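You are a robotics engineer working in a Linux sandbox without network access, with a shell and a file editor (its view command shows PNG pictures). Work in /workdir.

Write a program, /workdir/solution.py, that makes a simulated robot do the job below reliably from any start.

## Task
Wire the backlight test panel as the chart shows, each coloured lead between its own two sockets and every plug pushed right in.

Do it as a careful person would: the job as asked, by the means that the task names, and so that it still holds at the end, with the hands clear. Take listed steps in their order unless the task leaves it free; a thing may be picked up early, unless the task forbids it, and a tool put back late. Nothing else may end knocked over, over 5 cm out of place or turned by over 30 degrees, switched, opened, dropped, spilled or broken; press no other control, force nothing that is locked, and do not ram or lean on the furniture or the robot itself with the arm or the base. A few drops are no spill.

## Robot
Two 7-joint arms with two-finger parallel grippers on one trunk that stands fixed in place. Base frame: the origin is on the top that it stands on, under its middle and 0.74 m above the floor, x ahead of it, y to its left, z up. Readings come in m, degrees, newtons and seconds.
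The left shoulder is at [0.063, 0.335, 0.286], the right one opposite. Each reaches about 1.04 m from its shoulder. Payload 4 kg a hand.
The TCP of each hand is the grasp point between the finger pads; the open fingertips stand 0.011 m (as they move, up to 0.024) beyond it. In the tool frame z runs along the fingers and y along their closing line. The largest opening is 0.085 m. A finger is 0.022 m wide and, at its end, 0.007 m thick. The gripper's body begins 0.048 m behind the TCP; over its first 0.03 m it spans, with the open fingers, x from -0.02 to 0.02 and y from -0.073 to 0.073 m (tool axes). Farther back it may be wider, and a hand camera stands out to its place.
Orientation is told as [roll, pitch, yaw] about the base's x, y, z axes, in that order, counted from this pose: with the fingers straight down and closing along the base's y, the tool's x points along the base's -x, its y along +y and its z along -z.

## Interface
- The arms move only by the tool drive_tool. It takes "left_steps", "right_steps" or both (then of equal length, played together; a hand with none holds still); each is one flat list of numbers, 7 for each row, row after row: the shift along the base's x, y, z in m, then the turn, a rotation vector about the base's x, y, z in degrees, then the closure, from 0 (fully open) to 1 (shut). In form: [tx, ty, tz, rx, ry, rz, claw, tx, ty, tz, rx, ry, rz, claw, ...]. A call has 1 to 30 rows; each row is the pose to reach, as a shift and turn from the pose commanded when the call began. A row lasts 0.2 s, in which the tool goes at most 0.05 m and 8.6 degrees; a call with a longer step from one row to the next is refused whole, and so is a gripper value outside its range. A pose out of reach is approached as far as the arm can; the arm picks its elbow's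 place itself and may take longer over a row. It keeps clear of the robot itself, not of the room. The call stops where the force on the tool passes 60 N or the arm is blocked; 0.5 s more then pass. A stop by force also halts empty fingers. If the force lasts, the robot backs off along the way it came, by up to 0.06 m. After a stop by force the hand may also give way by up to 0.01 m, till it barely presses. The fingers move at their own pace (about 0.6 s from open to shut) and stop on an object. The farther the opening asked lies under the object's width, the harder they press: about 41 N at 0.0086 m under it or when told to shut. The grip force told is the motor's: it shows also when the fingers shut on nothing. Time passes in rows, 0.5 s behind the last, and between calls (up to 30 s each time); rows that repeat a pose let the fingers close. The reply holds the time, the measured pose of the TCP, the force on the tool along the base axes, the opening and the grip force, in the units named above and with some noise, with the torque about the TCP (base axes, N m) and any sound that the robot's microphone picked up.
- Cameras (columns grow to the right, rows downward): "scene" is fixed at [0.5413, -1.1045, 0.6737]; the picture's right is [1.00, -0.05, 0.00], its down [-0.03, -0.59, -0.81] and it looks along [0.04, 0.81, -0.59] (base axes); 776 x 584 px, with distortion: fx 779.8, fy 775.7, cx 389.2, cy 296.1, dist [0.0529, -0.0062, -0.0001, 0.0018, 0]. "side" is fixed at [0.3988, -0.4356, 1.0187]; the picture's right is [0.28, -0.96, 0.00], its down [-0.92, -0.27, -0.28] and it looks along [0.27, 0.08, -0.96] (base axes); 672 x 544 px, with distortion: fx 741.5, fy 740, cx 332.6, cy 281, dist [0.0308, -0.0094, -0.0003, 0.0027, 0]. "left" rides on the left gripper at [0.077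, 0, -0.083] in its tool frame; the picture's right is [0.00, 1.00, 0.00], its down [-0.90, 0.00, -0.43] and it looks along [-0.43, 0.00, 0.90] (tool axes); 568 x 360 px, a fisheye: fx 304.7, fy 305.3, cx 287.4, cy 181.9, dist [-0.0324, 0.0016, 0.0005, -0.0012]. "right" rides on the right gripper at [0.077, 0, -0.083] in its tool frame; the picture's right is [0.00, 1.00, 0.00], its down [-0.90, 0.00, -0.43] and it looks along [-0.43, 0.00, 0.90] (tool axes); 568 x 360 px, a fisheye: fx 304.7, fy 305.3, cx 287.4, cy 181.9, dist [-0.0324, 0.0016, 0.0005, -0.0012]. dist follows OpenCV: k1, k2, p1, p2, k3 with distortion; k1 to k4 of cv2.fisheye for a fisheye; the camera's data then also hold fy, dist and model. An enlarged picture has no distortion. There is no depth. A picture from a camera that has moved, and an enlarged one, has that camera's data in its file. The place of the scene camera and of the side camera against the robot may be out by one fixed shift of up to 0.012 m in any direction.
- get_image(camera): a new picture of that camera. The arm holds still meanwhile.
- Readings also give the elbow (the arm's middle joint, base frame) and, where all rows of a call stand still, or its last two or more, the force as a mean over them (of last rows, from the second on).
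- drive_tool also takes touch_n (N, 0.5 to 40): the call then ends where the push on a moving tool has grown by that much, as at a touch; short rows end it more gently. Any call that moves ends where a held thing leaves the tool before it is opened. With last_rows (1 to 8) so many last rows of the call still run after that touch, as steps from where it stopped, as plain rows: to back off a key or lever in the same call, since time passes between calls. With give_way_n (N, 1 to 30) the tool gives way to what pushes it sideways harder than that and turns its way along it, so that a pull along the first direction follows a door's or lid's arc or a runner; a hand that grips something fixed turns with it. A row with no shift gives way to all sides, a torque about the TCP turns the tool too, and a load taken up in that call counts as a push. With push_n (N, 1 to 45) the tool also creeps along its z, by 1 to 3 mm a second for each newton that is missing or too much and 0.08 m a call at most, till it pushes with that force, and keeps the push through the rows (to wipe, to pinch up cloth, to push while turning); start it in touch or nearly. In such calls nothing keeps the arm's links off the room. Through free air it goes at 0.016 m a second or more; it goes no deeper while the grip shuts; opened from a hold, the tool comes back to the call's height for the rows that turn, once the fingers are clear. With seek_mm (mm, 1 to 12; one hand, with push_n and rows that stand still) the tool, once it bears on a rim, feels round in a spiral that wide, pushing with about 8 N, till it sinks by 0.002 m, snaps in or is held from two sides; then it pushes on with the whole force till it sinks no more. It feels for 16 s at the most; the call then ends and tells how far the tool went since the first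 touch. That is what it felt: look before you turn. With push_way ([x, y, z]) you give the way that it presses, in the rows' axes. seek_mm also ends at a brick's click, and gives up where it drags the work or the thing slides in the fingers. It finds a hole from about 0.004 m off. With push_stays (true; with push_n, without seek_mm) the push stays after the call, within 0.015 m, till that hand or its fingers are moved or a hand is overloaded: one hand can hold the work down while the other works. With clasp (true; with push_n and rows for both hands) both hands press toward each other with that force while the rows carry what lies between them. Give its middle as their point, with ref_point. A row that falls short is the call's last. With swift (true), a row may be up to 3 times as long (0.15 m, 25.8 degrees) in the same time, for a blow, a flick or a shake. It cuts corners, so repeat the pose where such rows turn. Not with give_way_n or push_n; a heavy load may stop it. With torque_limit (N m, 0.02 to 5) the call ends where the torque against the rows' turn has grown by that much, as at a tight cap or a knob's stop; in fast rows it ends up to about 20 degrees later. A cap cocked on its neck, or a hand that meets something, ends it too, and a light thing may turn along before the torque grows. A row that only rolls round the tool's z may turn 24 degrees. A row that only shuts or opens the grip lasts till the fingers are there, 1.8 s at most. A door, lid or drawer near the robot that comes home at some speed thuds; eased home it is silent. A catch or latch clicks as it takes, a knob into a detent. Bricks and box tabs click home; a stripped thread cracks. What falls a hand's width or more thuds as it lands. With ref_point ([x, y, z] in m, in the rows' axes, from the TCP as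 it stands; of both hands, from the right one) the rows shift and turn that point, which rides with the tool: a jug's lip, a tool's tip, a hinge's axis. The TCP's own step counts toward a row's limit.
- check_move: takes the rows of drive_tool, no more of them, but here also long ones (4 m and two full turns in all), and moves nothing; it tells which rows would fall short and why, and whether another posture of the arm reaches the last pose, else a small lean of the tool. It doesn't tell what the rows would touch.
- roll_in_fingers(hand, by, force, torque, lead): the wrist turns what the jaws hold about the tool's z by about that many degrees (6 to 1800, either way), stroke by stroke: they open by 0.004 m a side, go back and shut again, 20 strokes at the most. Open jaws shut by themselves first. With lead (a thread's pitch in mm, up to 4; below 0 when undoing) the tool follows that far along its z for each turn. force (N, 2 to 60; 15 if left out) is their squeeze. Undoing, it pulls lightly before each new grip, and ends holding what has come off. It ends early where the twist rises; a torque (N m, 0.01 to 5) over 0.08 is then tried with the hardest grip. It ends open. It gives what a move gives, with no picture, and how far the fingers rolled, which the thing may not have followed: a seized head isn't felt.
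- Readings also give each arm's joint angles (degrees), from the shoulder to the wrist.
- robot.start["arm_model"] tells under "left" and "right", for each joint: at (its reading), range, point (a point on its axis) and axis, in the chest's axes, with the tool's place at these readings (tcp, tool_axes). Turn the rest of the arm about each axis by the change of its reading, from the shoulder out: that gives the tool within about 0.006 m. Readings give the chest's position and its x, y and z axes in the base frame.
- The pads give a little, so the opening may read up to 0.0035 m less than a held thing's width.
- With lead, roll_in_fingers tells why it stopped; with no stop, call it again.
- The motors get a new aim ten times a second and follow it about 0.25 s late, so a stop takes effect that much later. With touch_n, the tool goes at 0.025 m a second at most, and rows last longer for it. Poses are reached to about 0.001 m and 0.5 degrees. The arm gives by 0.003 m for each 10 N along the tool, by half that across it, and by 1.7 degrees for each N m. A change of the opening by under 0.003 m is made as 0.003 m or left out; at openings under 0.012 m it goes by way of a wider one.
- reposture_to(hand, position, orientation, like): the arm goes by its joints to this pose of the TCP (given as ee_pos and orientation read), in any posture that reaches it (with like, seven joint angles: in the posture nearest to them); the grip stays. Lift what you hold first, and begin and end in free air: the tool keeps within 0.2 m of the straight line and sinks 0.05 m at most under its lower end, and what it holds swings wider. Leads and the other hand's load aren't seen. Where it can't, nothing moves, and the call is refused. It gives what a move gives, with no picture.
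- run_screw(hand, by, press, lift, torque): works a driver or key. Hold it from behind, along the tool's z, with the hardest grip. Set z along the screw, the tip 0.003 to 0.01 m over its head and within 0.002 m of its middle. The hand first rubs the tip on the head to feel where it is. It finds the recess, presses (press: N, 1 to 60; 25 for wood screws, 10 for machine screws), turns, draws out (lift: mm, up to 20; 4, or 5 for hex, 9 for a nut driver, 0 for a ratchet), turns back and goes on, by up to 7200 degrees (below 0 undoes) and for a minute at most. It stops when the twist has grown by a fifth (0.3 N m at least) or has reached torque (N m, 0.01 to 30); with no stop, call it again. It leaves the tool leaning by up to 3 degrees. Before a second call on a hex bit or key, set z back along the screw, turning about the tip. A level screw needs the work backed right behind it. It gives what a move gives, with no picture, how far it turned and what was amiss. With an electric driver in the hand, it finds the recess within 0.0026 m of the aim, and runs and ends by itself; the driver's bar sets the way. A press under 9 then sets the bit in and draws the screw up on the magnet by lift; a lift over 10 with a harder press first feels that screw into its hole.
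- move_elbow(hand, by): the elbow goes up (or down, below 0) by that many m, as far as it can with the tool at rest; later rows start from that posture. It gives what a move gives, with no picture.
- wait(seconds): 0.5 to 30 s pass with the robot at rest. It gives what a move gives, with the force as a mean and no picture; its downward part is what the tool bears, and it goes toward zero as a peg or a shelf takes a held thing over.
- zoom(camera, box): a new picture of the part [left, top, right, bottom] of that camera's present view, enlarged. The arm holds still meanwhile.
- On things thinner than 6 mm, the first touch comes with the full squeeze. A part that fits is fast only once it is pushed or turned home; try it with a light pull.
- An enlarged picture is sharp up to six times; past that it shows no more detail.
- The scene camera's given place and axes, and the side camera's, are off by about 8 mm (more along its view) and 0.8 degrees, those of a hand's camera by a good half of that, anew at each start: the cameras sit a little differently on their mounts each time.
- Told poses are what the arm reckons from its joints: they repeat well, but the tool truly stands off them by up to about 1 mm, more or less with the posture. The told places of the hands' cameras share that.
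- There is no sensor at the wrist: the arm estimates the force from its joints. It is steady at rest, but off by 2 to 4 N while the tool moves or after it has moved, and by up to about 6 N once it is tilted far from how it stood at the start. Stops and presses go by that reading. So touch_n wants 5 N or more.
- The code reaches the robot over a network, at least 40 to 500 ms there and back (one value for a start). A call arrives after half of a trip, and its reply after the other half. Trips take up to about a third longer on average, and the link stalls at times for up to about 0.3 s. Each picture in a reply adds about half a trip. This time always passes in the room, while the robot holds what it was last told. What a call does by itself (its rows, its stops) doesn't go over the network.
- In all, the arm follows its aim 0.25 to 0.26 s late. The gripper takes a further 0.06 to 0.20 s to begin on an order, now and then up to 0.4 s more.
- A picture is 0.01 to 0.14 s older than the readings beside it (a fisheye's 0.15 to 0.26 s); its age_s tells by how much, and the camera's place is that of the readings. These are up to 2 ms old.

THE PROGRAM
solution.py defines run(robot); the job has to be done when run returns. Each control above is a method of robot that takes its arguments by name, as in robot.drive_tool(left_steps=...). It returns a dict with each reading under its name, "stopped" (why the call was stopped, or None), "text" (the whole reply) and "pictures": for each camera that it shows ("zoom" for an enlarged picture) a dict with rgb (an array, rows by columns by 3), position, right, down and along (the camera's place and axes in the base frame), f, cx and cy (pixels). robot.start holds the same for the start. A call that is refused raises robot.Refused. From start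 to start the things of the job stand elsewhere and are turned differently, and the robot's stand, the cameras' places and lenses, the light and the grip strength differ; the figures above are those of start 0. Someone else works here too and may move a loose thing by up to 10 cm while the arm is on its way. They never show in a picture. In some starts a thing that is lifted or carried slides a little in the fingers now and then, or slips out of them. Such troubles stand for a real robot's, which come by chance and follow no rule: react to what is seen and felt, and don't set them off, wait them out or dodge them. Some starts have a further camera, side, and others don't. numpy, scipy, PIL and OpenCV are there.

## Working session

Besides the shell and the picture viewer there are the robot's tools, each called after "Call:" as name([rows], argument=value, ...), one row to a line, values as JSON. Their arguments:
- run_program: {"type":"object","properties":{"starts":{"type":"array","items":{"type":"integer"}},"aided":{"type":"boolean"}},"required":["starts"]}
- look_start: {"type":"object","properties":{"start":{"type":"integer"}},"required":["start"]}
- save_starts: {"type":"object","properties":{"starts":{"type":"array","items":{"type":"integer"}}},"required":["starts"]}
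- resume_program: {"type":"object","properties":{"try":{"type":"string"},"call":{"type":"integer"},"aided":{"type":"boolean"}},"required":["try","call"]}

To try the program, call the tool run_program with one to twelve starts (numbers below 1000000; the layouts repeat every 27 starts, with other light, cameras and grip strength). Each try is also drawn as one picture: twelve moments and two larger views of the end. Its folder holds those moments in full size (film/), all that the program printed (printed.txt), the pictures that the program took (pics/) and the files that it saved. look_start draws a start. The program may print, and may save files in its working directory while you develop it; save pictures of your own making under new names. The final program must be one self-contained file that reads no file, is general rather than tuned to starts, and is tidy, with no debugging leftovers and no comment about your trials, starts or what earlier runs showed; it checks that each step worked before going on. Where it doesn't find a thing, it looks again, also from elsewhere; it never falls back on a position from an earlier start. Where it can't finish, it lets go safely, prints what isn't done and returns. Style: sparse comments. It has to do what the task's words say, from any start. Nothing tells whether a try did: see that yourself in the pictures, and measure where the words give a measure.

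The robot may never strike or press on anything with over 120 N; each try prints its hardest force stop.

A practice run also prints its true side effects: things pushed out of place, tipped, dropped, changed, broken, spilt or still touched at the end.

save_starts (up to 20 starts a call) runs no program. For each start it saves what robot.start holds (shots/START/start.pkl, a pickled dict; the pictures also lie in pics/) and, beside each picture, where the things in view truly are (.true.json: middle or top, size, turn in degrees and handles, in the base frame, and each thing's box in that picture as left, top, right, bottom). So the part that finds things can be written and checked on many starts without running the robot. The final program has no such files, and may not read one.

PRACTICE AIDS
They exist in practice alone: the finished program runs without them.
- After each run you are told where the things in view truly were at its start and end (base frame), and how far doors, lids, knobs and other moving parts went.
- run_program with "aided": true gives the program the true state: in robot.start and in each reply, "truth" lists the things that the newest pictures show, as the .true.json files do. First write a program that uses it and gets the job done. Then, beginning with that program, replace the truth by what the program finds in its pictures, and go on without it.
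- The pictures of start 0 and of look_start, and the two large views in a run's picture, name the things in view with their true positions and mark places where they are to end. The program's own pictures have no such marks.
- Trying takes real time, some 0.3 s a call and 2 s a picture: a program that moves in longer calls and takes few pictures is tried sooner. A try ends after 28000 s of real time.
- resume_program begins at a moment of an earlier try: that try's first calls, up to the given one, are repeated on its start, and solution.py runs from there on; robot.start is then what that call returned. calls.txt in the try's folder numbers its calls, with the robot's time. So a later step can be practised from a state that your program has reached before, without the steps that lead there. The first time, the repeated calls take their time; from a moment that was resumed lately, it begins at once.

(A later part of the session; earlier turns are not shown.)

```bash
cd /workdir && sed -n 520,960p src.py
```

```text
    middle = middle_of(plug)
    low = np.maximum(middle - (0.036, 0.036, 0.015), (-np.inf, -np.inf, 0.001))
    points = lattice(low, middle + (0.036, 0.036, 0.02), 0.0015)
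    points = points.reshape(len(points), -1, 3)
    seen = {name: np.array([view.sample(points, view.mask(name)) > 0 for view in views])
            for name in HUES}
    taken = seen[colour].all(0) & (np.linalg.norm(plug.local(points)[..., :2], axis=-1) > 0.013)
    for name in set(HUES) - {colour}:
        taken |= seen[name].any(0) & (seen[name] | seen[colour]).all(0)
    return points[taken]


# ---------------------------------------------------------------- arms

class Arm:
    """One arm. Rows count from the pose last commanded, so that pose is kept as the aim."""

    def __init__(self, robot, hand):
        self.robot, self.hand, self.reply = robot, hand, robot.start
        self.aim = self.measured()
        self.closure, self.heard, self.still = 0.0, "", True
        chest = Pose(robot.start["chest position"], np.transpose(robot.start["chest axes"]))
        self.shoulder = chest(robot.start["arm_model"][hand]["point"][1])

    def reading(self, name):
        return np.array(self.reply[f"{self.hand}_{name}"])

    def measured(self):
        turned = Rotation.from_euler("xyz", self.reading("orientation"), degrees=True)
        return Pose(self.reading("ee_pos"), turned.as_matrix() @ FINGERS_DOWN)

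    def stretch(self, pose):
        return np.linalg.norm(pose(-UP * WRIST_BACK) - self.shoulder)

    def spans(self, pose):
        return WRIST_REACH[0] < self.stretch(pose) < WRIST_REACH[1]

    def rows(self, poses):
        flat, last = [], np.zeros(3)
        for pose in poses:
            turned = Rotation.from_matrix(pose.R @ self.aim.R.T).as_rotvec(degrees=True)
            if np.linalg.norm(turned - last) > 180:
                turned -= 360 * unit(turned + 1e-9)
            flat += [*(pose.p - self.aim.p), *turned, self.closure]
            last = turned
        return {f"{self.hand}_steps": [float(value) for value in flat]}

    def play(self, poses, **options):
        """Runs the poses as rows; tells whether all of them ran."""
        for first in range(0, len(poses), 18):
            part = poses[first:first + 18]
            if not self.note(self.robot.drive_tool(**self.rows(part), **options), part[-1]):
                return False
        return True

    def note(self, reply, goal):
        self.reply, self.still = reply, False
        self.heard += str(reply.get("heard", ""))
        arrived = not reply["stopped"] and "out of reach" not in reply["text"]
        self.aim = goal if arrived else self.measured()
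        return arrived

    def route(self, goals):
        """For each leg, whether to roll the long way round; None if the arm can't get there."""
        legs = list(zip([self.aim] + goals, goals))
        turning = [np.trace(a.R.T @ b.R) < 2.95 for a, b in legs]
        choices = itertools.product(*[(False, True) if turns else (False,) for turns in turning])
        for ways in sorted(choices, key=lambda ways: ways[::-1]):
            poses = [pose for leg, way in zip(legs, ways) for pose in steps(*leg, 0.5, 35, way)]
            try:
                if "would fall short" not in self.robot.check_move(**self.rows(poses))["text"]:
                    return ways
            except self.robot.Refused:
                pass
        return None

    def line(self, goal, step=0.03, long_way=False, **options):
        return self.play(steps(self.aim, goal, step, 7.5, long_way) + [goal], **options)

    def move(self, goal, step=0.04, then=(), **options):
        """Goes to the goal through free air, in a posture from which the later poses are reached."""
        for _ in range(3):
            ways = self.route([goal, *then])
            if ways is None:
                break
            if self.line(goal, step, ways[0], **options):
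                return
            if self.reply["stopped"]:
                raise Setback(f"a move ended early: {self.reply['stopped']}")
        raise OutOfReach("the arm does not reach there")

    def shift_elbow(self, by):
        with suppress(self.robot.Refused):
            self.note(self.robot.move_elbow(hand=self.hand, by=by), self.aim)
            print("  elbow", self.reading("elbow"), 1000 * (self.measured().p - self.aim.p), self.reply["text"].split("chest axes")[-1][50:200])  # DEV

    def steady(self):
        """A picture is older than its readings, so the arm stands a moment before one is taken."""
        if not self.still:
            self.robot.wait(seconds=0.5)
            self.still = True

    def set_opening(self, opening):
        """The fingers go to this opening with the next move."""
        self.closure = 1 - opening / FULL_OPENING

    def grip(self, opening):
        self.set_opening(opening)
        self.play([self.aim] * 3)

    def holds_plug(self):
        return self.closure == 1 and 0.009 < self.reading("opening") < 0.0185


# ---------------------------------------------------------------- the job

class Job:
    def __init__(self, robot):
        self.robot = robot
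        self.arm, self.helper = Arm(robot, "right"), Arm(robot, "left")
        self.lens = View(robot.start["pictures"]["right"])
        self.mount = self.arm.aim.inverse() @ self.lens.told
        self.mount_error, self.white = np.zeros(6), np.ones(3)
        self.panel = self.place = self.wiring = self.cords = self.held = None
        self.seated, self.doubtful, self.confirmed = set(), set(), set()
        self.failures, self.redone, self.untangled = [], [], set()
        self.freeing = self.setbacks = 0

    def socket(self, index, above=0.0, before=0.0):
        return self.panel((SOCKET_X[index], -before, PANEL_TOP + above))

    def open_sockets(self, colour=None):
        return [k for k in range(8)
                if k not in self.seated and (colour is None or self.wiring[k] == colour)]

    # ---- looking

    def viewpoint(self, eye, target, spin=0):
        """The tool's pose that puts its camera at the eye, as steep as the field of view allows."""
        down = turn(UP, spin) @ -self.panel.y

        def camera(along):
            return Pose(eye, axes(along, np.cross(down, along)))

        straight = camera(target - eye)
        steep = straight.R.T @ (0.2 * down - UP)
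        aside = np.clip(steep / steep[2], (-0.3, 0, 1), (0.3, 0.3, 1))
        return camera(straight.R @ aside) @ self.mount.inverse()

    def zoom(self, target, half):
        local = (self.arm.aim @ self.mount).nudged(self.mount_error).local(target)
        pixels = self.lens.image_of(local + half * np.array([X, -X, Y, -Y]))
        corners = np.clip([pixels.min(0), pixels.max(0)], 0, self.lens.rgb.shape[1::-1])
        self.arm.steady()
        reply = self.robot.zoom(camera="right", box=[int(round(v)) for v in corners.ravel()])
        return View(reply["pictures"]["zoom"], self.mount_error, self.white)

    def whole_view(self):
        self.arm.steady()
        picture = self.robot.get_image(camera="right")["pictures"]["right"]
        return View(picture, self.mount_error, self.white)

    def look(self, eye, target, half, spin=0):
        self.arm.move(self.viewpoint(eye, target, spin))
        return self.zoom(target, half)

    def panel_candidates(self):
        def ranked(pictures):
            found = [find_panel(View(picture)) for picture in pictures.values()]
            return [pose for score, pose in sorted(found, key=lambda f: -f[0]) if score > 0.68]

        yield from ranked(self.robot.start["pictures"])
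        for bearing in (0, 35, -35):
            place = self.arm.shoulder * (1, 1, 0) + turn(UP, bearing) @ (0.5, 0, 0.42)
            self.arm.move(Pose(place, turn(UP, bearing + 60) @ FINGERS_DOWN))
            for camera in ("right", "scene"):
                yield from ranked(self.robot.get_image(camera=camera)["pictures"])

    def measure_panel(self):
        for self.panel in self.panel_candidates():
            try:
                return self.calibrate_camera()
            except Setback as setback:
                print(f"Looking again: {setback}.")
        raise Setback("the panel was not found")

    def calibrate_camera(self):
        """Looks at the sockets from all round, then from where the hand will be when it plugs."""
        def settle():
            if len(sightings) < 10:
                raise Setback("too few sockets were seen")
            error, panel, misfit = calibrate(self.panel, sightings)
            print("  calib", len(sightings), 1000 * error, panel.p, heading(panel), misfit)  # DEV
            if misfit > 1.0:
                raise Setback("the views of the sockets disagree")
            self.mount_error, self.panel = error, panel

        sightings, views = [], []
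        shifts = lattice((-0.02, -0.02, 0), (0.02, 0.02, 0), 0.02).reshape(-1, 3)
        for eye, x, spin in (((0.0, -0.18, 0.33), 0.1, -170), ((-0.05, -0.24, 0.24), -0.1, -160),
                             ((0.17, -0.1, 0.29), 0.1, -90), ((-0.12, -0.08, 0.28), -0.1, -20),
                             ((-0.1, -0.1, 0.3), 0.0, 50)):
            views.append(self.look(self.panel(eye), self.panel((x, 0, PANEL_TOP)), 0.115, spin))
            if len(views) == 1:
                self.panel = find_panel(self.whole_view())[1]
            sightings += max((socket_sightings(views[-1:], self.panel @ Pose(shift), 0.016)
                              for shift in shifts), key=len)
        settle()
        table = self.panel(lattice((-0.18, -0.08, 0), (-0.02, -0.045, 0), 0.002)[:, :, 0])
        grey = np.median(views[1].sample(table), axis=(0, 1))
        self.white = grey / grey[1]
        for module in (1, 2):
            target = self.panel((MODULE_X[module], 0, PANEL_TOP))
            self.arm.move(self.upright(USUAL_HOLD, target + 0.04 * UP), 0.03)
            close = socket_sightings([self.zoom(target, 0.04)], self.panel, 0.008)
            if not close:
                raise Setback("the panel has moved")
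            sightings += 3 * close
        settle()

    def study_chart(self):
        readings = []
        for x, before in ((0, 0.1), (0.04, 0.13), (-0.08, 0.12), (0.12, 0.12), (0, 0.17)):
            target = self.panel((x, 0.2, 0.15))
            wiring = read_chart(self.look(self.panel((x, -before, 0.42)), target, 0.27), target)
            if wiring and wiring in readings:
                self.wiring = wiring
                return
            readings.append(wiring)
        raise Setback("the chart could not be read")

    def overlook(self, x=0.0, y=-0.11):
        return self.viewpoint(self.panel((x, y, 0.45)), self.panel((x, y - 0.1, 0)))

    def survey(self, x=0.0, y=-0.11):
        """Looks over the table, and brings the places of the panel and the cords up to date."""
        self.arm.set_opening(FULL_OPENING)
        self.arm.move(self.overlook(x, y))
        views = [self.zoom(self.panel((x + side, y + 0.01, 0)), 0.2) for side in (-0.17, 0.17)]
        panel = fit_panel(self.panel, socket_sightings(views, self.panel, 0.005, self.seated))
        self.panel = panel or self.find_panel_again()
        self.cords = {colour: self.pieces(views, colour) for colour in HUES}
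        return views

    def find_panel_again(self):
        self.arm.move(self.overlook(0, -0.01))
        _, rough = find_panel(self.whole_view())
        if np.linalg.norm(rough.p - self.panel.p) < 0.15:
            views = [self.zoom(rough((x, 0, PANEL_TOP)), 0.12) for x in (-0.1, 0.1)]
            panel = fit_panel(rough, socket_sightings(views, rough, 0.008, self.seated))
            if panel:
                return panel
        raise Setback("the panel's sockets are not in sight")

    def loose_plugs(self, views, colour):
        """The likeliest places of a lead's loose plugs, each with a doubt of 0 or more."""
        eye = views[0].pose.p
        known = [self.socket(k, BODY / 2) for k in self.seated if self.wiring[k] == colour]
        if colour == "red":
            known += list(self.panel(RED_MARKS))
        found = []
        for plug, share in spot_plugs(views, colour, self.panel((0, -0.13, 0))):
            x, y, _ = self.panel.local(middle_of(plug))
            sight = unit(middle_of(plug) - eye)
            doubt = 20 * max(0, 0.65 - share)
            doubt += 1.5 * sum(np.linalg.norm(middle_of(plug) - p) < 0.02 for p in self.failures)
            doubt += 6 * any(np.linalg.norm(np.cross(p - eye, sight)) < 0.011 for p in known)
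            if abs(x) < 0.45 and y < 0.14 and share > 0.25:
                found.append((plug, doubt))
        return sorted(found, key=lambda plug: plug[1])[:len(self.open_sockets(colour))]

    def pieces(self, views, colour):
        """The separate stretches in which a lead shows on the table, as points of the panel's frame."""
        area = lattice((-0.36, -0.32, 0.003), (0.33, 0.06, 0.003), 0.001)[:, :, 0]
        seen = sum(view.sample(self.panel(area), view.mask(colour)) for view in views) > 0
        labels, count = ndimage.label(seen & (gap_to_box(area, BOARD) > -0.003), np.ones((3, 3)))
        stretches = [area[labels == label] for label in range(1, count + 1)]
        return [points for points in stretches if len(points) > 60]

    def look_closely(self, colour, rough):
        """The plug's full pose and the clutter beside it, from two views across its length."""
        target = middle_of(rough)
        across = unit(np.cross(rough.z, UP))
        eyes = [target + 0.29 * unit(UP + lean * turn(UP, bearing) @ X)
                for lean in (0.15, 0.45, 0.7) for bearing in range(0, 360, 20)]
        eyes = [eye for eye in eyes if self.panel.local(eye)[1] < 0.03
                and self.arm.spans(self.viewpoint(eye, target))]
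        if len(eyes) < 2:
            raise Setback(f"a {colour} plug is out of reach")
        views = []
        for side in (across, -across, -1.6 * self.panel.y, 0 * across):
            wanted = target + 0.26 * UP + 0.11 * side
            eye = min(eyes, key=lambda eye: np.linalg.norm(eye - wanted) + sum(
                2 * max(0, 0.16 - np.linalg.norm(eye - view.pose.p)) for view in views))
            views.append(self.look(eye, target + 0.015 * UP, 0.065))
            for earlier in views[:-1]:
                plug = locate_plug([earlier, views[-1]], colour, target)
                if plug is not None and not any(
                        np.linalg.norm(plug.p - self.socket(k)) < 0.008 for k in self.seated):
                    return plug, clutter_near(views, colour, plug)
        raise Setback(f"a {colour} plug is not where it was seen")

    # ---- planning

    def pinned(self, colour):
        """Whether the lead's cord runs under a corner of the panel's board."""
        ends = [piece[gap_to_box(piece, BOARD_SHADOW) < 0] for piece in self.cords[colour]]
        ends = [abs(end[:, 0]).max() for end in ends if len(end)]
        return len(ends) > 1 and max(ends) > FRONT_FOOT[0] - 0.02 and not self.seated

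    def choose(self, views):
        """The next plug and its socket: of a begun lead, else of one on top and near the panel."""
        leads = []
        for colour in HUES:
            found, sockets = self.loose_plugs(views, colour), self.open_sockets(colour)
            pair = [plug for plug, doubt in found if doubt < 3]
            options = [(doubt + self.awkwardness(plug, k, pair), doubt, plug, k)
                       for (plug, doubt), k in itertools.product(found, sockets)]
            if options:
                _, doubt, plug, k = min(options, key=lambda option: option[0])
                covered = len(self.cords[colour]) - 1 if len(sockets) == 2 else -3
                away = -sum(self.panel.local(middle_of(end))[1] for end in pair)
                leads.append((doubt + covered + 2 * away + 2 * (len(sockets) - len(pair)), plug, k))
        if not leads:
            raise Setback("no loose plug is in sight")
        return min(leads, key=lambda lead: lead[0])[1:]

    def awkwardness(self, plug, index, pair):
        """Low where the lead's other plug will be left lying well."""
        here = self.panel.local(middle_of(plug))[:2]
        socket = np.array([SOCKET_X[index], 0])
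        cost = 0.5 * np.linalg.norm(here - socket)
        for other in pair:
            if other is not plug:
                there = self.panel.local(middle_of(other))[:2]
                span = np.linalg.norm(there - socket)
                left_at = socket + (there - socket) * min(1, LEAD_SPAN / span)
                room = gap_to_box(np.append(left_at, BODY_HALF), BOARD)
                mate = next(k for k in self.open_sockets(self.wiring[index]) if k != index)
                crossed = (there[0] - here[0]) * (mate - index) < 0
                cost += 0.4 * crossed + 15 * max(0, 0.05 - room) + 2 * max(0, 0.17 - span)
        return cost

    def room_for(self, points):
        """The least distance from the points to the panel, its plugs and the chart's place."""
        plugs = [((SOCKET_X[k] - half, -half, 0), (SOCKET_X[k] + half, half, top))
                 for k in self.seated for half, top in ((0.011, 0.074), (0.006, 0.088))]
        local = self.panel.local(points)
        return min(gap_to_box(local, box).min() for box in [BOARD, MODULES, FITTINGS, BEHIND] + plugs)

    def grips(self, plug, clutter):
        """Ways to grip a loose plug, as (tool pose, opening), the best first."""
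        level = Pose(plug.p, axes(plug.z, UP - 0.01 * self.panel.y))
        hands = {opening: hand_points(opening) for opening in (0.028, 0.021, 0.017)}
        options = []
        for roll, slant in itertools.product(range(-180, 180, 10), (68, 76, 60, 52, 83)):
            rolled = level @ Pose(R=turn(UP, roll))
            askew = np.arccos(min(1, max(abs(rolled.x @ plug.x), abs(rolled.x @ plug.y))))
            width = 2 * BODY_HALF + 0.0055 * np.sin(askew)
            for depth, opening in itertools.product((0.0045, 0.003, 0.0012, -0.0005), hands):
                tool = rolled @ grip_pose(slant, depth)
                if tool.z[2] > -0.25 or opening < width + 0.003 or not self.arm.spans(tool):
                    continue
                points = tool(hands[opening])
                if points[:, 2].min() < 0.0008:
                    continue
                room = self.room_for(points)
                sweep = ((-0.012, -opening / 2 - 0.008, 0), (0.012, opening / 2 + 0.008, FINGER_TIP))
                near = tool.local(clutter)
                caught = np.sum((gap_to_box(near, sweep) < 0) & (abs(near[:, 1]) > width / 2))
                cost = (abs(slant - 68) / 16 + 2 * askew + abs(tool.y[2]) + 300 * (0.0045 - depth)
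                        + 50 * (0.028 - opening) + 200 * max(0, 0.006 - room) + 0.3 * caught ** 0.5)
                if room > 0.0008:
                    options.append((cost, tool, opening))
        return [option[1:] for option in sorted(options, key=lambda option: option[0])]

    def upright(self, held, place):
        """The tool's pose that stands the held plug's body on the place, the hand to the front."""
        return Pose(place, axes(-UP, -self.panel.y)) @ Pose(held.p, axes(held.z, -UP)).inverse()

    def free_spots(self, colour, anchor, span):
        """Tool poses that lay the held plug on the open table, its cord toward the anchor."""
        others = [piece[::20] for name in set(HUES) - {colour} for piece in self.cords[name]]
        others = self.panel(np.vstack(others + [(0, 0, 0)]))
        options = []
        for place in self.panel(lattice((-0.22, -0.2, 0.01), (0.22, -0.1, 0.01), 0.02).reshape(-1, 3)):
            way = (place - anchor) * (1, 1, 0)
            if np.linalg.norm(way) < 0.05:
                continue
            tool = plug_along(place, way) @ squared(self.held).inverse()
            tool = tool.shifted(max(0, 0.003 - tool(hand_points(0.026))[:, 2].min()) * UP)
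            if self.arm.spans(tool) and self.room_for(tool(hand_points(0.026))) > 0.005:
                crowded = max(0, 0.04 - np.linalg.norm(others - place, axis=1).min())
                cost = 2 * crowded + 3 * max(0, abs(np.linalg.norm(way) - span) - 0.03)
                options.append((cost + 0.1 * np.linalg.norm(tool.p - self.arm.aim.p), tool))
        return [tool for _, tool in sorted(options, key=lambda option: option[0])]

    # ---- handling

    def grasp(self, colour, plug, clutter, later):
        """Grips the plug, in a posture from which the arm reaches the poses later(tool, held)."""
        tried = []
        for tool, opening in self.grips(plug, clutter):
            if len(tried) > 8 or any(np.trace(tool.R.T @ other.R) > 2.985 for other in tried):
                continue
            tried.append(tool)
            held = tool.inverse() @ plug
            self.arm.set_opening(opening)
            with suppress(OutOfReach):
                self.arm.move(raised(tool, 0.11), then=[tool, *later(tool, held)])
                break
        else:
            raise OutOfReach(f"there is no room to grip a {colour} plug")
        self.arm.line(raised(tool, 0.03))
        view = self.zoom(middle_of(plug), 0.035)
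        again, share = fit_plug([view], colour, plug, (1, 1, 1, 3, 3, 5))
        moved = middle_of(again) - middle_of(plug)
        print("  pre", share, (1000 * moved).round(1), opening)  # DEV
        if share < 0.5 or np.linalg.norm(moved) > 0.004:
            raise Setback(f"a {colour} plug has moved")
        self.arm.line(tool.shifted((moved @ tool.y) * tool.y * (1, 1, 0)), 0.008)
        self.arm.grip(0)
        if not self.arm.holds_plug():
            raise Setback(f"the fingers missed a {colour} plug")
        self.held = held

    def pick(self, colour, plug, clutter, index):
        self.grasp(colour, plug, clutter, lambda tool, held: [
            raised(tool, 0.11), self.upright(held, self.socket(index, 0.06, 0.05)),
            self.upright(held, self.socket(index))])
        high = raised(self.arm.aim, 0.11)
        if not self.arm.line(high, 0.015, touch_n=7) or not self.arm.holds_plug():
            raise Setback(f"a {colour} plug did not come up freely")
        behind = self.panel.local(high.p)[1] + 0.06
        if behind > 0.01:
            self.arm.line(high.shifted(-behind * self.panel.y), 0.02)

    def put_down(self, colour, anchor):
        clear = self.panel.local(self.arm.aim.p)
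        self.arm.line(Pose(self.panel((clear[0], min(clear[1], -0.07), max(clear[2], 0.12))),
                           self.arm.aim.R), 0.015, touch_n=8)
```

```bash
cd /workdir && sed -n 960,1383p src.py
```

```text
                           self.arm.aim.R), 0.015, touch_n=8)
        for tool in self.free_spots(colour, anchor, 0.2)[:5]:
            with suppress(OutOfReach):
                self.arm.move(raised(tool, 0.1), 0.025, then=[tool])
                self.arm.line(raised(tool, 0.03), 0.02)
                self.arm.line(tool, 0.005, touch_n=6)
                break
        self.let_go()

    def lay_out(self, colour, outward=0.0):
        """Lifts the lead by the held plug till it hangs free, and lays it along the open table."""
        middle = np.mean([SOCKET_X[k] for k in range(8) if self.wiring[k] == colour])
        landing = self.panel((0.5 * middle - 0.15, -0.13, 0))
        if not self.arm.line(raised(self.arm.aim, 0.1), 0.01, touch_n=8):
            raise Setback(f"the {colour} lead is caught")
        spots = [tool for tool in self.free_spots(colour, landing, 0.3)
                 if (tool.p - landing) @ self.panel.x > 0.1]
        for tool in spots[:8]:
            high = Pose(landing + 0.1 * (tool.p - landing) + 0.38 * UP, tool.R)
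            far = high.shifted(outward * (0.15 * UP - self.panel.y))
            with suppress(OutOfReach):
                self.arm.move(far, 0.01, then=[high, tool], touch_n=10)
                for pose in (high, raised(tool, 0.2), raised(tool, 0.03)):
                    self.arm.line(pose, 0.012)
                self.arm.line(tool, 0.005, touch_n=6)
                return self.let_go()
        raise Setback(f"there is no room for the {colour} lead")

    def let_go(self):
        """Opens the fingers and draws the hand back and up."""
        self.arm.grip(max(0.022, self.arm.reading("opening")))
        self.arm.line(self.arm.aim.shifted(-0.05 * self.arm.aim.z), 0.012)
        self.arm.line(self.arm.aim.shifted(0.08 * UP - 0.03 * self.arm.aim.z))

    def draw_out(self, colour, views, stroke):
        """Draws a cord that runs under the board to the front, by the plug beside the board."""
        found = [plug for plug, doubt in self.loose_plugs(views, colour) if doubt < 3]
        if not found:
            raise Setback(f"no {colour} plug is in sight")
        rough = max(found, key=lambda plug: abs(self.panel.local(plug.p)[0]))
        plug, clutter = self.look_closely(colour, rough)
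        boot = plug(-UP * (BODY + BOOT)) * (1, 1, 0)
        end = np.sign(self.panel.local(boot)[0])
        foot, way = self.panel(FRONT_FOOT * (end, 1, 1)), self.panel.R @ unit((0.35 * end, -1, 0))
        taut = min(np.linalg.norm(boot - foot), 0.18 - stroke)
        bend = np.degrees(np.arctan2(np.cross(plug.z, way)[2], plug.z @ way))

        def drawn(tool, share):
            return [Pose(foot + length * way + 0.014 * UP, turn(UP, share * bend)) @ tool.shifted(-boot)
                    for length in (taut, taut + stroke)]

        def is_free(path):
            sweep = [pose(hand_points(0.02)) for pose in steps(self.arm.aim, path[0], 0.02, 10)]
            return (all(self.arm.spans(pose.shifted(-0.05 * pose.z)) for pose in path)
                    and self.room_for(np.vstack(sweep)) > 0.003 and self.arm.route(path) == (False, False))

        self.grasp(colour, plug, clutter, lambda tool, _: drawn(tool, 0))
        paths = [drawn(self.arm.aim, share) for share in (1, 0.75, 0.5, 0.25, 0)]
        self.arm.line(self.arm.aim.shifted(0.008 * UP), 0.004)
        for pose in next(filter(is_free, paths), paths[-1]):
            print("  turn", round(bend), round(heading(pose) - heading(self.arm.aim)))  # DEV
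            self.arm.line(pose, 0.004, touch_n=20)
        print("  draw", self.panel.R.T @ self.arm.reading("contact_force"), self.arm.reply["stopped"])  # DEV
        self.arm.line(self.arm.measured().shifted(-0.004 * way - 0.008 * UP), 0.004)
        self.let_go()

    def reach_end(self, arm, end, place):
        """Sets one finger's pad beside an end of the panel; gives the tool in the panel's frame."""
        arm.set_opening(FULL_OPENING)
        for lean, splay, roll in ((20, 45, 0), (62, 16, 14), (62, 10, 15), (62, 5, 17)):
            R = turn(X, lean) @ turn(Y, end * splay) @ axes(-UP, Y) @ turn(UP, end * roll)
            corner = R @ (-FINGER_HALF, end * FULL_OPENING / 2, OPEN_FINGER_TIP)
            tool = Pose((end * MODULES[1][0], -0.01, 0.026) - corner, R)
            first, last = (panel @ tool.shifted(0.008 * end * X) for panel in (self.panel, place))
            if arm.spans(first) and arm.spans(last):
                with suppress(OutOfReach):
                    arm.move(raised(first, 0.09), then=[first, last])
                    # The arm is stiffest with its elbow in line with a push toward the shoulder.
                    arm.shift_elbow(0.15 if end > 0 else -0.08)
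                    arm.line(first, 0.015)
                    return tool
        raise OutOfReach("an end of the panel is out of reach")

    def restore_panel(self):
        """Takes the panel between both hands and sets it back in its place."""
        there = self.place.shifted(0.006 * self.place.y)
        tools = {}
        try:
            for arm, end in ((self.helper, -1), (self.arm, 1)):
                tools[arm] = self.reach_end(arm, end, there)
            self.carry_panel(tools, self.panel, there)
        finally:
            self.move_both({arm: arm.measured().shifted(np.copysign(0.008, tool.p[0]) * there.x)
                            for arm, tool in tools.items()}, 8)
            for arm in tools:
                arm.line(raised(arm.aim, 0.1), 0.02)
            self.park_helper()

    def carry_panel(self, tools, here, there):
        """Moves the panel with its front raised, so that the front feet clear a cord."""
        def hold(panel, lift, count):
            ran = self.move_both({arm: panel @ tool.shifted(ahead[arm] + lift * UP)
                                  for arm, tool in tools.items()}, count)
            print("  both", *[((1000 * self.place.local(a.measured().p)).round(), round(1000 * np.linalg.norm(a.aim.p - a.measured().p)), (self.panel.R.T @ (a.reading("contact_force") - idle[a])).round()) for a in tools], str(self.arm.reply["stopped"] or "")[:30])  # DEV
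            felt = {arm: panel.R.T @ (arm.reading("contact_force") - idle[arm]) for arm in tools}
            if not ran or min(felt[arm] @ outward[arm] for arm in tools) < 5:
                raise Setback("the hands have no hold of the panel")
            return felt

        idle = {arm: arm.reading("contact_force") for arm in tools}
        outward = {arm: np.sign(tool.p[0]) * X for arm, tool in tools.items()}
        # The arms bend, so each is aimed ahead until it presses squarely and hard enough.
        ahead = {arm: -0.014 * outward[arm] for arm in tools}
        for _ in range(3):
            for arm, force in hold(here, 0, 6).items():
                ahead[arm] += ARM_GIVE * (force - CLASP * outward[arm])
            excess = max(1, max(map(np.linalg.norm, ahead.values())) / MOST_GIVE)
            ahead = {arm: ahead[arm] / excess for arm in tools}
        # Swinging about one rear foot first asks the least friction of the pads.
        swung = there.shifted(min(here(REAR_FEET) - there(REAR_FEET), key=np.linalg.norm))
        hold(here, 0.019, 10)
        hold(swung, 0.023, 18)
        self.panel = self.place
        hold(there, 0.019, 8)
        hold(there, 0.006, 6)

    def move_both(self, goals, count):
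        """Moves each arm to its goal in so many rows; tells whether all of them ran."""
        rows = {}
        for arm, goal in goals.items():
            change = Rotation.from_matrix(goal.R @ arm.aim.R.T).as_rotvec(degrees=True)
            rows |= arm.rows([Pose(arm.aim.p + t * (goal.p - arm.aim.p), turn(change, t) @ arm.aim.R)
                              for t in np.linspace(0, 1, count + 1)[1:]])
        reply = self.robot.drive_tool(**rows) if rows else None
        return all([arm.note(reply, goal) for arm, goal in goals.items()])

    def free_lead(self, pinned, views):
        """The panel's end comes along when the cord is drawn, and is then lifted back over it."""
        self.freeing += 1
        self.place = self.place or self.panel
        feet = FRONT_FOOT * [(1, 1, 1), (-1, 1, 1)]
        advance = np.max((self.place(feet) - self.panel(feet)) @ self.panel.y)
        print("free", round(advance, 3), pinned)  # DEV
        if pinned and advance < 0.04:
            self.draw_out(pinned[0], views, 0.055 - advance)
        elif advance > 0.018:
            self.restore_panel()
        else:
            self.place = None

    def see_held(self, colour, half):
        """Takes a picture of the held plug, and brings its pose in the tool's frame up to date."""
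        if not self.arm.holds_plug():
            raise Setback(f"a {colour} plug slipped out")
        view = self.zoom((self.arm.aim @ self.held)(-UP * 0.004), half)
        tool = view.told @ self.mount.inverse()
        guess = tool @ squared(self.held)
        rolled = [guess @ Pose(R=turn(UP, roll)) for roll in (-20, 20, 45)]
        slid = [guess.nudged((0, 0, shift, 0, tilt, 0))
                for shift in (-0.006, 0, 0.006) for tilt in (-0.25, 0, 0.25)]
        tight, loose = (1, 1, 1, 2, 6, 5), (3, 1, 3, 3, 12, 20)
        plug, share = fit_plug([view], colour, guess, tight, clear_of_pads)
        for guesses, slack, poor in ((rolled, tight, 0.8), (slid, loose, 0.62)):
            if share < poor:
                other = best_fit([view], colour, guesses, slack, clear_of_pads)
                if other[1] > max(0.82, share + 0.1):
                    plug, share = other
        print("  held", round(share, 2), (1000 * guess.local(plug.p)).round(1), Rotation.from_matrix(guess.R.T @ plug.R).as_rotvec(degrees=True).round(1), self.arm.reading("opening"))  # DEV
        if share < 0.45:
            raise Setback(f"a {colour} plug sits badly in the fingers")
        self.held = tool.inverse() @ plug
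        return view

    def insert(self, colour, index):
        self.arm.move(self.upright(self.held, self.socket(index, 0.06, 0.05)), 0.025,
                      then=[self.upright(self.held, self.socket(index))])
        if not socket_sightings([self.see_held(colour, 0.06)], self.panel, 0.004, self.seated):
            raise Setback("the panel has moved")
        self.seat(colour, index)

    def seat(self, colour, index):
        self.doubtful.add(index)
        self.confirmed.discard(index)
        for attempt in range(3):
            home, in_sight = self.aim_at(colour, index)
            if attempt or index in self.redone or not in_sight:
                self.sweep(home)
                home, _ = self.aim_at(colour, index)
            if self.enter(home):
                self.press_home(home)
                self.seated.add(index)
                return self.let_go()
        raise Setback(f"a {colour} plug did not find its socket")

    def aim_at(self, colour, index):
        """Hovers over the socket; gives the pose that seats the plug, and whether the hole shows."""
        self.arm.line(self.upright(self.held, self.socket(index, PIN + 0.012, -0.003)), 0.012)
        hole = find_socket(self.see_held(colour, 0.03), self.panel, index, 0.005)
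        print("  hole", None if hole is None else (1000 * self.panel.R.T @ (hole - self.socket(index))).round(1))  # DEV
        return self.upright(self.held, self.socket(index) if hole is None else hole), hole is not None

    def sweep(self, home):
        """Brushes cords away from the socket with the pin, so that none is trapped under the plug."""
        middle, hand = home.shifted((PIN + 0.001) * UP), hand_points(2 * BODY_HALF)
        path = steps(self.arm.aim, middle, 0.004, 5)
        for bearing in range(0, 360, 90):
            way = turn(UP, bearing) @ self.panel.y
            stroke = steps(middle, middle.shifted(0.02 * way), 0.004, 5)
            stroke = [middle] + [pose for pose in stroke if self.room_for(pose(hand)) > -0.002]
            path += stroke + stroke[::-1]
        self.arm.play(path)

    def enter(self, home):
        """Sets the pin into the socket, feeling for it if it lands on the rim."""
        def is_in():
            print("  enter", (1000 * self.panel.R.T @ (self.arm.measured().p - home.p)).round(1), self.arm.heard, str(self.arm.reply["stopped"])[30:60])  # DEV
            return self.arm.measured().p[2] - home.p[2] < PIN - 0.005

        self.arm.heard = ""
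        self.arm.line(home.shifted((PIN + 0.003) * UP), 0.005)
        self.arm.line(home.shifted(0.005 * UP), 0.002, touch_n=16)
        if not is_in() and self.arm.holds_plug():
            self.arm.line(Pose(self.arm.measured().p + 0.001 * UP, home.R), 0.004)
            self.arm.play([self.arm.aim] * 2, push_n=12, push_way=[0, 0, -1], seek_mm=4)
            self.arm.aim = self.arm.measured()
        return is_in() and self.arm.holds_plug()

    def press_home(self, home):
        """Pushes harder step by step till the plug snaps home; tells whether it did."""
        start = Pose(self.arm.measured().p, home.R)
        depth, step, force = 0.0, 0.007, 0.0
        while force < 42 and depth < 0.045:
            snapped = "snap" in self.arm.heard
            depth += step
            # The wrist gives under the push; leaning against that keeps the pin from binding.
            lean = turn(self.panel.x, -0.04 * (force + 8))
            ran = self.arm.line(Pose(start.p - depth * UP, lean @ start.R), 0.003)
            force = self.arm.reading("contact_force")[2]
            print("  push", round(1000 * depth), (1000 * self.panel.R.T @ (self.arm.measured().p - home.p)).round(1), (self.panel.R.T @ Rotation.from_matrix(self.arm.measured().R @ home.R.T).as_rotvec(degrees=True)).round(1), (self.panel.R.T @ self.arm.reading("contact_force")).round(), self.arm.heard, self.arm.reply["stopped"] or "")  # DEV
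            if not ran or snapped or ("snap" in self.arm.heard and force > 18):
                break
            step = 0.004
        self.arm.line(Pose(self.arm.measured().p, home.R), 0.008)
        return "snap" in self.arm.heard

    def close_on(self, tool):
        """Comes in from the front and shuts the fingers on a standing plug."""
        self.arm.set_opening(0.022)
        self.arm.move(tool.shifted(0.05 * UP - 0.08 * tool.z), then=[tool])
        self.arm.line(tool.shifted(-0.04 * tool.z))
        self.arm.line(tool, 0.008)
        self.arm.grip(0)
        self.arm.heard = ""

    def push_again(self, plug):
        """Takes a plug that has not snapped in by its boot, and presses on its shoulders."""
        tool = self.upright(USUAL_HOLD, plug.p)
        corner = plug((0, 0, -BODY - 0.002)) + 0.002 * self.panel.y
        tool = tool.shifted(corner - tool((-FINGER_HALF, 0, FINGER_TIP)))
        self.close_on(tool)
        self.press_home(tool.shifted((PANEL_TOP - plug.p[2]) * UP))
        self.let_go()

    def pull_out(self, index, place):
        tool = self.upright(USUAL_HOLD, place)
        self.doubtful.add(index)
        self.close_on(tool)
        self.arm.line(Pose(tool.p + 0.028 * UP, turn(self.panel.x, 1) @ tool.R), 0.003)
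        print("  pull", self.arm.reading("contact_force"), self.arm.reading("opening"), self.arm.heard)  # DEV
        if self.arm.reading("contact_force")[2] < -10 or not self.arm.holds_plug():
            self.arm.line(tool.shifted(0.004 * UP), 0.003)
            self.let_go()
            raise Setback(f"the plug in {SOCKET_NAMES[index]} did not come out")
        self.held = USUAL_HOLD
        self.seated.discard(index)
        self.doubtful.discard(index)

    def plug_in(self, index, views):
        """The pose of the plug that the pictures show in a socket, the middle one of them."""
        found = []
        for view in views:
            collar = find_collar(view, self.panel, index, 0.003)
            socket = self.socket(index) if collar is None else collar
            found.append(standing_plug(view, self.wiring[index], socket, self.panel.y))
        print("  insp", index, [None if p is None else round(1000 * (p.p[2] - PANEL_TOP), 1) for p in found])  # DEV
        found = sorted(filter(None, found), key=lambda plug: plug.p[2])
        return found[(len(found) - 1) // 2] if found else None

    def inspect(self):
        """Looks how the doubtful plugs stand in their sockets, and sees to those that are proud."""
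        def is_home(index):
            return standing[index] is not None and standing[index].p[2] - PANEL_TOP < 0.001

        for module, x in enumerate(MODULE_X):
            standing = {k: None for k in self.doubtful if k // 2 == module}
            views = []
            for eye in ((0.03, -0.18, 0.23), (0.09, -0.16, 0.25), (-0.05, -0.15, 0.27)):
                if all(map(is_home, standing)):
                    break
                with suppress(OutOfReach):
                    views.append(self.look(self.panel(eye + x * X), self.panel((x, 0, 0.06)), 0.05))
                    standing = {k: self.plug_in(k, views) for k in standing}
            for k, plug in standing.items():
                self.doubtful.remove(k)
                if plug is not None:
                    self.seated.add(k)
                    if is_home(k):
                        self.confirmed.add(k)
                    else:
                        self.confirmed.discard(k)
                        if self.redone.count(k) < 4:
                            return self.reseat(k, plug)
                elif any(find_socket(view, self.panel, k, 0.004) is not None for view in views):
                    self.seated.discard(k)

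    def reseat(self, index, plug):
        """A plug that has snapped in and still stands proud has a cord under it."""
        self.redone.append(index)
        self.doubtful.add(index)
        if plug.p[2] - PANEL_TOP > 0.0045 and self.redone.count(index) % 2:
            return self.push_again(plug)
        with self.carrying(self.wiring[index]):
            self.pull_out(index, plug.p)
            self.seat(self.wiring[index], index)

    @contextmanager
    def carrying(self, colour):
        """Lays the plug on the table if a step fails while it is held."""
        try:
            yield
        except Setback:
            if self.arm.holds_plug():
                mates = [self.socket(k) for k in self.seated if self.wiring[k] == colour]
                lying = [self.panel(piece.mean(0)) for piece in self.cords[colour]]
                self.put_down(colour, (mates + lying + [self.panel.p])[0])
            raise

    def plug_next(self, views):
        rough, index = self.choose(views)
        colour = self.wiring[index]
        print(colour, index, self.panel.local(rough.p).round(3), "panel", self.panel.p[:2].round(3), round(heading(self.panel), 1))  # DEV
        covered = len(self.cords[colour]) > 1 and len(self.open_sockets(colour)) == 2
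        self.failures.append(middle_of(rough))
        with self.carrying(colour):
            self.pick(colour, *self.look_closely(colour, rough), index)
            if covered and colour not in self.untangled:
                self.untangled.add(colour)
                self.lay_out(colour)
            else:
                self.insert(colour, index)
        self.failures.pop()
        self.inspect()

    def start_over(self, index):
        """Fetches a plug that can't be had by the other end of its lead."""
        print("start over", index)  # DEV
        with self.carrying(self.wiring[index]):
            self.pull_out(index, self.socket(index))
            self.lay_out(self.wiring[index], outward=0.22)

    def next_step(self, views):
        """Does what the table calls for next; tells whether nothing is left to do."""
        pinned = [colour for colour in HUES if self.pinned(colour)]
        lone = [k for k in self.seated if self.open_sockets(self.wiring[k])]
        if self.doubtful:
            self.inspect()
        elif (pinned or self.place) and self.freeing < 10:
            self.free_lead(pinned, views)
        elif lone and self.setbacks % 3 == 2:
            self.start_over(lone[0])
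        elif self.open_sockets():
            self.plug_next(views)
        else:
            self.doubtful = set(range(8))
            self.inspect()
            return not self.doubtful and not self.open_sockets()
        return False

    def park_helper(self):
        aside = self.helper.shoulder + (0.33, -0.05, 0.1)
        self.helper.move(Pose(aside, turn(UP, 20) @ FINGERS_DOWN))

    def prepare(self):
        self.park_helper()
        self.measure_panel()
        self.study_chart()
        print(self.wiring, self.white)  # DEV

    def wire(self):
        outlooks = ((0.0, -0.11), (-0.1, -0.14), (0.1, -0.14), (0.0, -0.05))
        for _ in range(60):
            try:
                if self.setbacks > 12 or self.next_step(self.survey(*outlooks[self.setbacks % 4])):
                    return
                self.setbacks = 0
            except (Setback, self.robot.Refused) as setback:
                print(f"Trying again: {setback}.")
                self.setbacks += 1
                self.withdraw()

    def withdraw(self):
        if self.arm.closure > 0 and self.arm.aim.p[2] < 0.14:
            self.let_go()

    def report(self):
        done = self.seated & self.confirmed - self.doubtful
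        for k, name in enumerate(SOCKET_NAMES):
            if k not in self.seated:
                print(f"Not done: {name} has no plug.")
            elif k not in done:
                print(f"Not done: the plug in {name} was not seen to be right in.")
        if len(done) == len(SOCKET_NAMES):
            print("All four leads are wired as the chart shows.")


def run(robot):
    job = Job(robot)
    try:
        job.prepare()
        job.wire()
    except (Setback, robot.Refused) as trouble:
        print(f"Giving up: {trouble}.")
        job.withdraw()
    job.report()
```

```bash
cd /workdir && diff dev/src_v7.py src.py; echo ------; cat dev/h5.py; echo -----; cat dev/h4.py; echo ----; cat dev/h2.py; echo ---; cat dev/mk.sh; cat dev/res.py
```

```text
20c20
< ARM_GIVE = 0.0007
---
> ARM_GIVE, MOST_GIVE, CLASP = 0.0007, 0.027, 36
31a32
> REAR_FEET = [(-0.185, 0.072, 0.0), (0.185, 0.072, 0.0)]
609a611,615
>     def shift_elbow(self, by):
>         with suppress(self.robot.Refused):
>             self.note(self.robot.move_elbow(hand=self.hand, by=by), self.aim)
>             print("  elbow", self.reading("elbow"), 1000 * (self.measured().p - self.aim.p), self.reply["text"].split("chest axes")[-1][50:200])  # DEV
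> 
1022,1023c1028,1029
<         tools = []
<         for lean, splay, roll in ((62, 5, 17), (50, 8, 18), (45, 20, 5), (20, 45, 0)):
---
>         arm.set_opening(FULL_OPENING)
>         for lean, splay, roll in ((20, 45, 0), (62, 16, 14), (62, 10, 15), (62, 5, 17)):
1026,1033c1032,1040
<             tools.append(Pose((end * MODULES[1][0], -0.008, 0.026) - corner, R))
<         arm.set_opening(FULL_OPENING)
<         for tool in sorted(tools, key=lambda tool: arm.stretch(self.panel @ tool)):
<             beside = tool.shifted(0.008 * end * X)
<             with suppress(OutOfReach):
<                 arm.move(raised(self.panel @ beside, 0.09), then=[self.panel @ beside, place @ beside])
<                 arm.line(self.panel @ beside, 0.015)
<                 return tool
---
>             tool = Pose((end * MODULES[1][0], -0.01, 0.026) - corner, R)
>             first, last = (panel @ tool.shifted(0.008 * end * X) for panel in (self.panel, place))
>             if arm.spans(first) and arm.spans(last):
>                 with suppress(OutOfReach):
>                     arm.move(raised(first, 0.09), then=[first, last])
>                     # The arm is stiffest with its elbow in line with a push toward the shoulder.
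>                     arm.shift_elbow(0.15 if end > 0 else -0.08)
>                     arm.line(first, 0.015)
>                     return tool
1037,1049c1044,1046
<         """Raises the panel's front between both hands and sets it back in its place."""
<         def leg(panel, count=16, lift=0.0):
<             return {arm: panel @ tools[arm].shifted(eased[arm] + lift * UP) for arm in ends}, count
< 
<         def clasp(force, *legs):
<             ran = self.move_both(legs, clasp=True, push_n=force)
<             print("  both", *[((1000 * self.panel.local(a.measured().p)).round(), (self.panel.R.T @ a.reading("contact_force")).round()) for a in ends], self.arm.reply["stopped"])  # DEV
<             apart = np.linalg.norm(self.arm.measured().p - self.helper.measured().p)
<             return ran and apart > np.linalg.norm(tools[self.arm].p - tools[self.helper].p) - 0.02
< 
<         here, there = self.panel, self.place.shifted(0.006 * self.place.y)
<         ends, tools = {self.helper: -1, self.arm: 1}, {}
<         eased = dict.fromkeys(ends, 0)
---
>         """Takes the panel between both hands and sets it back in its place."""
>         there = self.place.shifted(0.006 * self.place.y)
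>         tools = {}
1051c1048
<             for arm, end in ends.items():
---
>             for arm, end in ((self.helper, -1), (self.arm, 1)):
1053,1065c1050
<             for force in (16, 28):
<                 if not clasp(force, leg(here)):
<                     raise Setback("the hands got no hold of the panel")
<                 # The bending arms press unevenly and drag the pads aside; that is eased off.
<                 for arm, end in ends.items():
<                     drag = here.R.T @ arm.reading("contact_force") - end * force * X
<                     eased[arm] += ARM_GIVE * drag
<             self.panel = self.place
<             if clasp(28, leg(here, 7, 0.016), leg(there, 18, 0.016), leg(there, 5, 0.005)):
<                 eased = dict.fromkeys(ends, 0)
<                 clasp(6, leg(there))
<             apart = {arm: arm.aim.shifted(0.016 * end * there.x) for arm, end in ends.items()}
<             self.move_both([(apart, 6)])
---
>             self.carry_panel(tools, self.panel, there)
1066a1052,1053
>             self.move_both({arm: arm.measured().shifted(np.copysign(0.008, tool.p[0]) * there.x)
>                             for arm, tool in tools.items()}, 8)
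1068d1054
<                 arm.aim = arm.measured()
1070d1055
<                 arm.aim = arm.measured()
1073,1074c1058,1087
<     def move_both(self, legs, **options):
<         """Runs legs of (goal of each arm, number of rows) in one call; tells whether all ran."""
---
>     def carry_panel(self, tools, here, there):
>         """Moves the panel with its front raised, so that the front feet clear a cord."""
>         def hold(panel, lift, count):
>             ran = self.move_both({arm: panel @ tool.shifted(ahead[arm] + lift * UP)
>                                   for arm, tool in tools.items()}, count)
>             print("  both", *[((1000 * self.place.local(a.measured().p)).round(), round(1000 * np.linalg.norm(a.aim.p - a.measured().p)), (self.panel.R.T @ (a.reading("contact_force") - idle[a])).round()) for a in tools], str(self.arm.reply["stopped"] or "")[:30])  # DEV
>             felt = {arm: panel.R.T @ (arm.reading("contact_force") - idle[arm]) for arm in tools}
>             if not ran or min(felt[arm] @ outward[arm] for arm in tools) < 5:
>                 raise Setback("the hands have no hold of the panel")
>             return felt
> 
>         idle = {arm: arm.reading("contact_force") for arm in tools}
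>         outward = {arm: np.sign(tool.p[0]) * X for arm, tool in tools.items()}
>         # The arms bend, so each is aimed ahead until it presses squarely and hard enough.
>         ahead = {arm: -0.014 * outward[arm] for arm in tools}
>         for _ in range(3):
>             for arm, force in hold(here, 0, 6).items():
>                 ahead[arm] += ARM_GIVE * (force - CLASP * outward[arm])
>             excess = max(1, max(map(np.linalg.norm, ahead.values())) / MOST_GIVE)
>             ahead = {arm: ahead[arm] / excess for arm in tools}
>         # Swinging about one rear foot first asks the least friction of the pads.
>         swung = there.shifted(min(here(REAR_FEET) - there(REAR_FEET), key=np.linalg.norm))
>         hold(here, 0.019, 10)
>         hold(swung, 0.023, 18)
>         self.panel = self.place
>         hold(there, 0.019, 8)
>         hold(there, 0.006, 6)
> 
>     def move_both(self, goals, count):
>         """Moves each arm to its goal in so many rows; tells whether all of them ran."""
1076,1085c1089,1094
<         for arm in (self.helper, self.arm):
<             path = [arm.aim]
<             for goals, count in legs:
<                 start, goal = path[-1], goals[arm]
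<                 change = Rotation.from_matrix(goal.R @ start.R.T).as_rotvec(degrees=True)
<                 path += [Pose(start.p + t * (goal.p - start.p), turn(change, t) @ start.R)
<                          for t in np.linspace(0, 1, count + 1)[1:]]
<             rows |= arm.rows(path[1:])
<         reply = self.robot.drive_tool(**rows, **options)
<         return all([arm.note(reply, goal) for arm, goal in legs[-1][0].items()])
---
>         for arm, goal in goals.items():
>             change = Rotation.from_matrix(goal.R @ arm.aim.R.T).as_rotvec(degrees=True)
>             rows |= arm.rows([Pose(arm.aim.p + t * (goal.p - arm.aim.p), turn(change, t) @ arm.aim.R)
>                               for t in np.linspace(0, 1, count + 1)[1:]])
>         reply = self.robot.drive_tool(**rows) if rows else None
>         return all([arm.note(reply, goal) for arm, goal in goals.items()])
------
def go(job):
    job.arm.still = job.helper.still = True
    self = job
    sc=View(job.robot.get_image(camera='scene')['pictures']['scene'])
    c=sc.project(self.place((END*0.19,-0.03,0.02)))
    def leg(panel, count=16, lift=0.0):
        return {arm: panel @ tools[arm].shifted(eased[arm] + lift * UP) for arm in ends}, count
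    def step(*legs, **k):
        ran = self.move_both(legs, **k)
        T=[(t['centre'][2],t['tilt'],t['yaw']) for t in job.robot.get_image(camera='scene')['truth'] if 'panel' in str(t.get('name'))]
        print(*[((1000 * self.place.local(a.measured().p)).round(), 'lag', (1000*(a.aim.p-a.measured().p)@self.panel.R).round(), 'F', (self.panel.R.T @ a.reading("contact_force")).round()) for a in ends], str(self.arm.reply["stopped"])[:30],T)
        return ran
    here, there = self.panel, self.place.shifted(0.006 * self.place.y)
    ends, tools = {self.helper: -1, self.arm: 1}, {}
    for arm, end in ends.items():
        tools[arm] = self.reach_end(arm, end, there)
        print((1000*tools[arm].p).round(), tools[arm].z, arm.reading('joint angles'), (self.panel.R.T @ arm.reading("contact_force")).round())
    eased = {arm: -0.012*end*X for arm,end in ends.items()}
    for _ in range(3):
        step(leg(here,6))
        for arm, end in ends.items():
            eased[arm] += ARM_GIVE * (here.R.T @ arm.reading("contact_force") - end * F * X)
    for lift in (0.008,0.016,0.020):
        step(leg(here, 4, lift))
    there = there.shifted(min(here(REAR_FEET) - there(REAR_FEET), key=np.linalg.norm))
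    for t in (0.1,0.2,0.3,0.45,0.6,1):
        P=flat_pose(*(here.p+t*(there.p-here.p))[:2], heading(here)+t*(heading(there)-heading(here)))
        if not step(leg(P, 4, lift)): break
-----

def run(robot):
    job = Job(robot)
    job.prepare()
    for _ in range(8):
        try:
            views = job.survey()
            pinned = [c for c in HUES if job.pinned(c)]
            if not pinned and not job.place: break
            job.free_lead(pinned, views)
        except Setback as s: print(s)
    print("panel", job.panel.p, heading(job.panel), pinned)
----
def go(job):
    _mb=Job.move_both
    def mb(self,*a,**k):
        r=_mb(self,*a,**k)
        print('     ',[(t['centre'][2],t['tilt']) for t in job.robot.get_image(camera='scene')['truth'] if 'panel' in str(t.get('name'))], job.arm.reading('elbow')[2], job.helper.reading('elbow')[2])
        return r
    Job.move_both=mb
    try: job.restore_panel()
    except Setback as s: print(s)
    views = job.survey()
    print("panel", 1000*job.place.local(job.panel.p), heading(job.panel)-heading(job.place), [c for c in HUES if job.pinned(c)])
---
cd /workdir; cat src.py $1 dev/tail.py > solution.py; python3 -c "import solution"
# res.py RUN CALL code.py : builds solution.py that restores the Job as it was after that call and runs go(job) from code.py
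from lib import *
import os
r,c=sys.argv[1],int(sys.argv[2])
st=pickle.load(open(rundir(r)+'/states.pkl','rb'))[c]
open('/workdir/dev/_x.py','w').write(f'''

def _back(v, robot):
    if isinstance(v, tuple) and v and isinstance(v[0], str) and v[0][0] == '#':
        if v[0] == '#Pose': return Pose(v[1], np.array(v[2]))
        if v[0] == '#arr': return np.array(v[1])
        if v[0] == '#View': return View(dict(_back(v[1], robot), rgb=np.zeros(v[2])))
        o = object.__new__(globals()[v[0][1:]]); o.__dict__.update(_back(v[1], robot), robot=robot, reply=robot.start); return o
    if isinstance(v, (list, tuple)): return type(v)(_back(x, robot) for x in v)
    if isinstance(v, dict): return {{k: _back(x, robot) for k, x in v.items()}}
    return v
def run(robot):
    job = _back({st!r}, robot); _jobs.append(job)
    if 'right_ee_pos' not in robot.start: job.arm.reply = job.helper.reply = robot.wait(seconds=0.5)
    go(job)
'''+open(sys.argv[3]).read())
os.system('sh /workdir/dev/mk.sh dev/_x.py')
```

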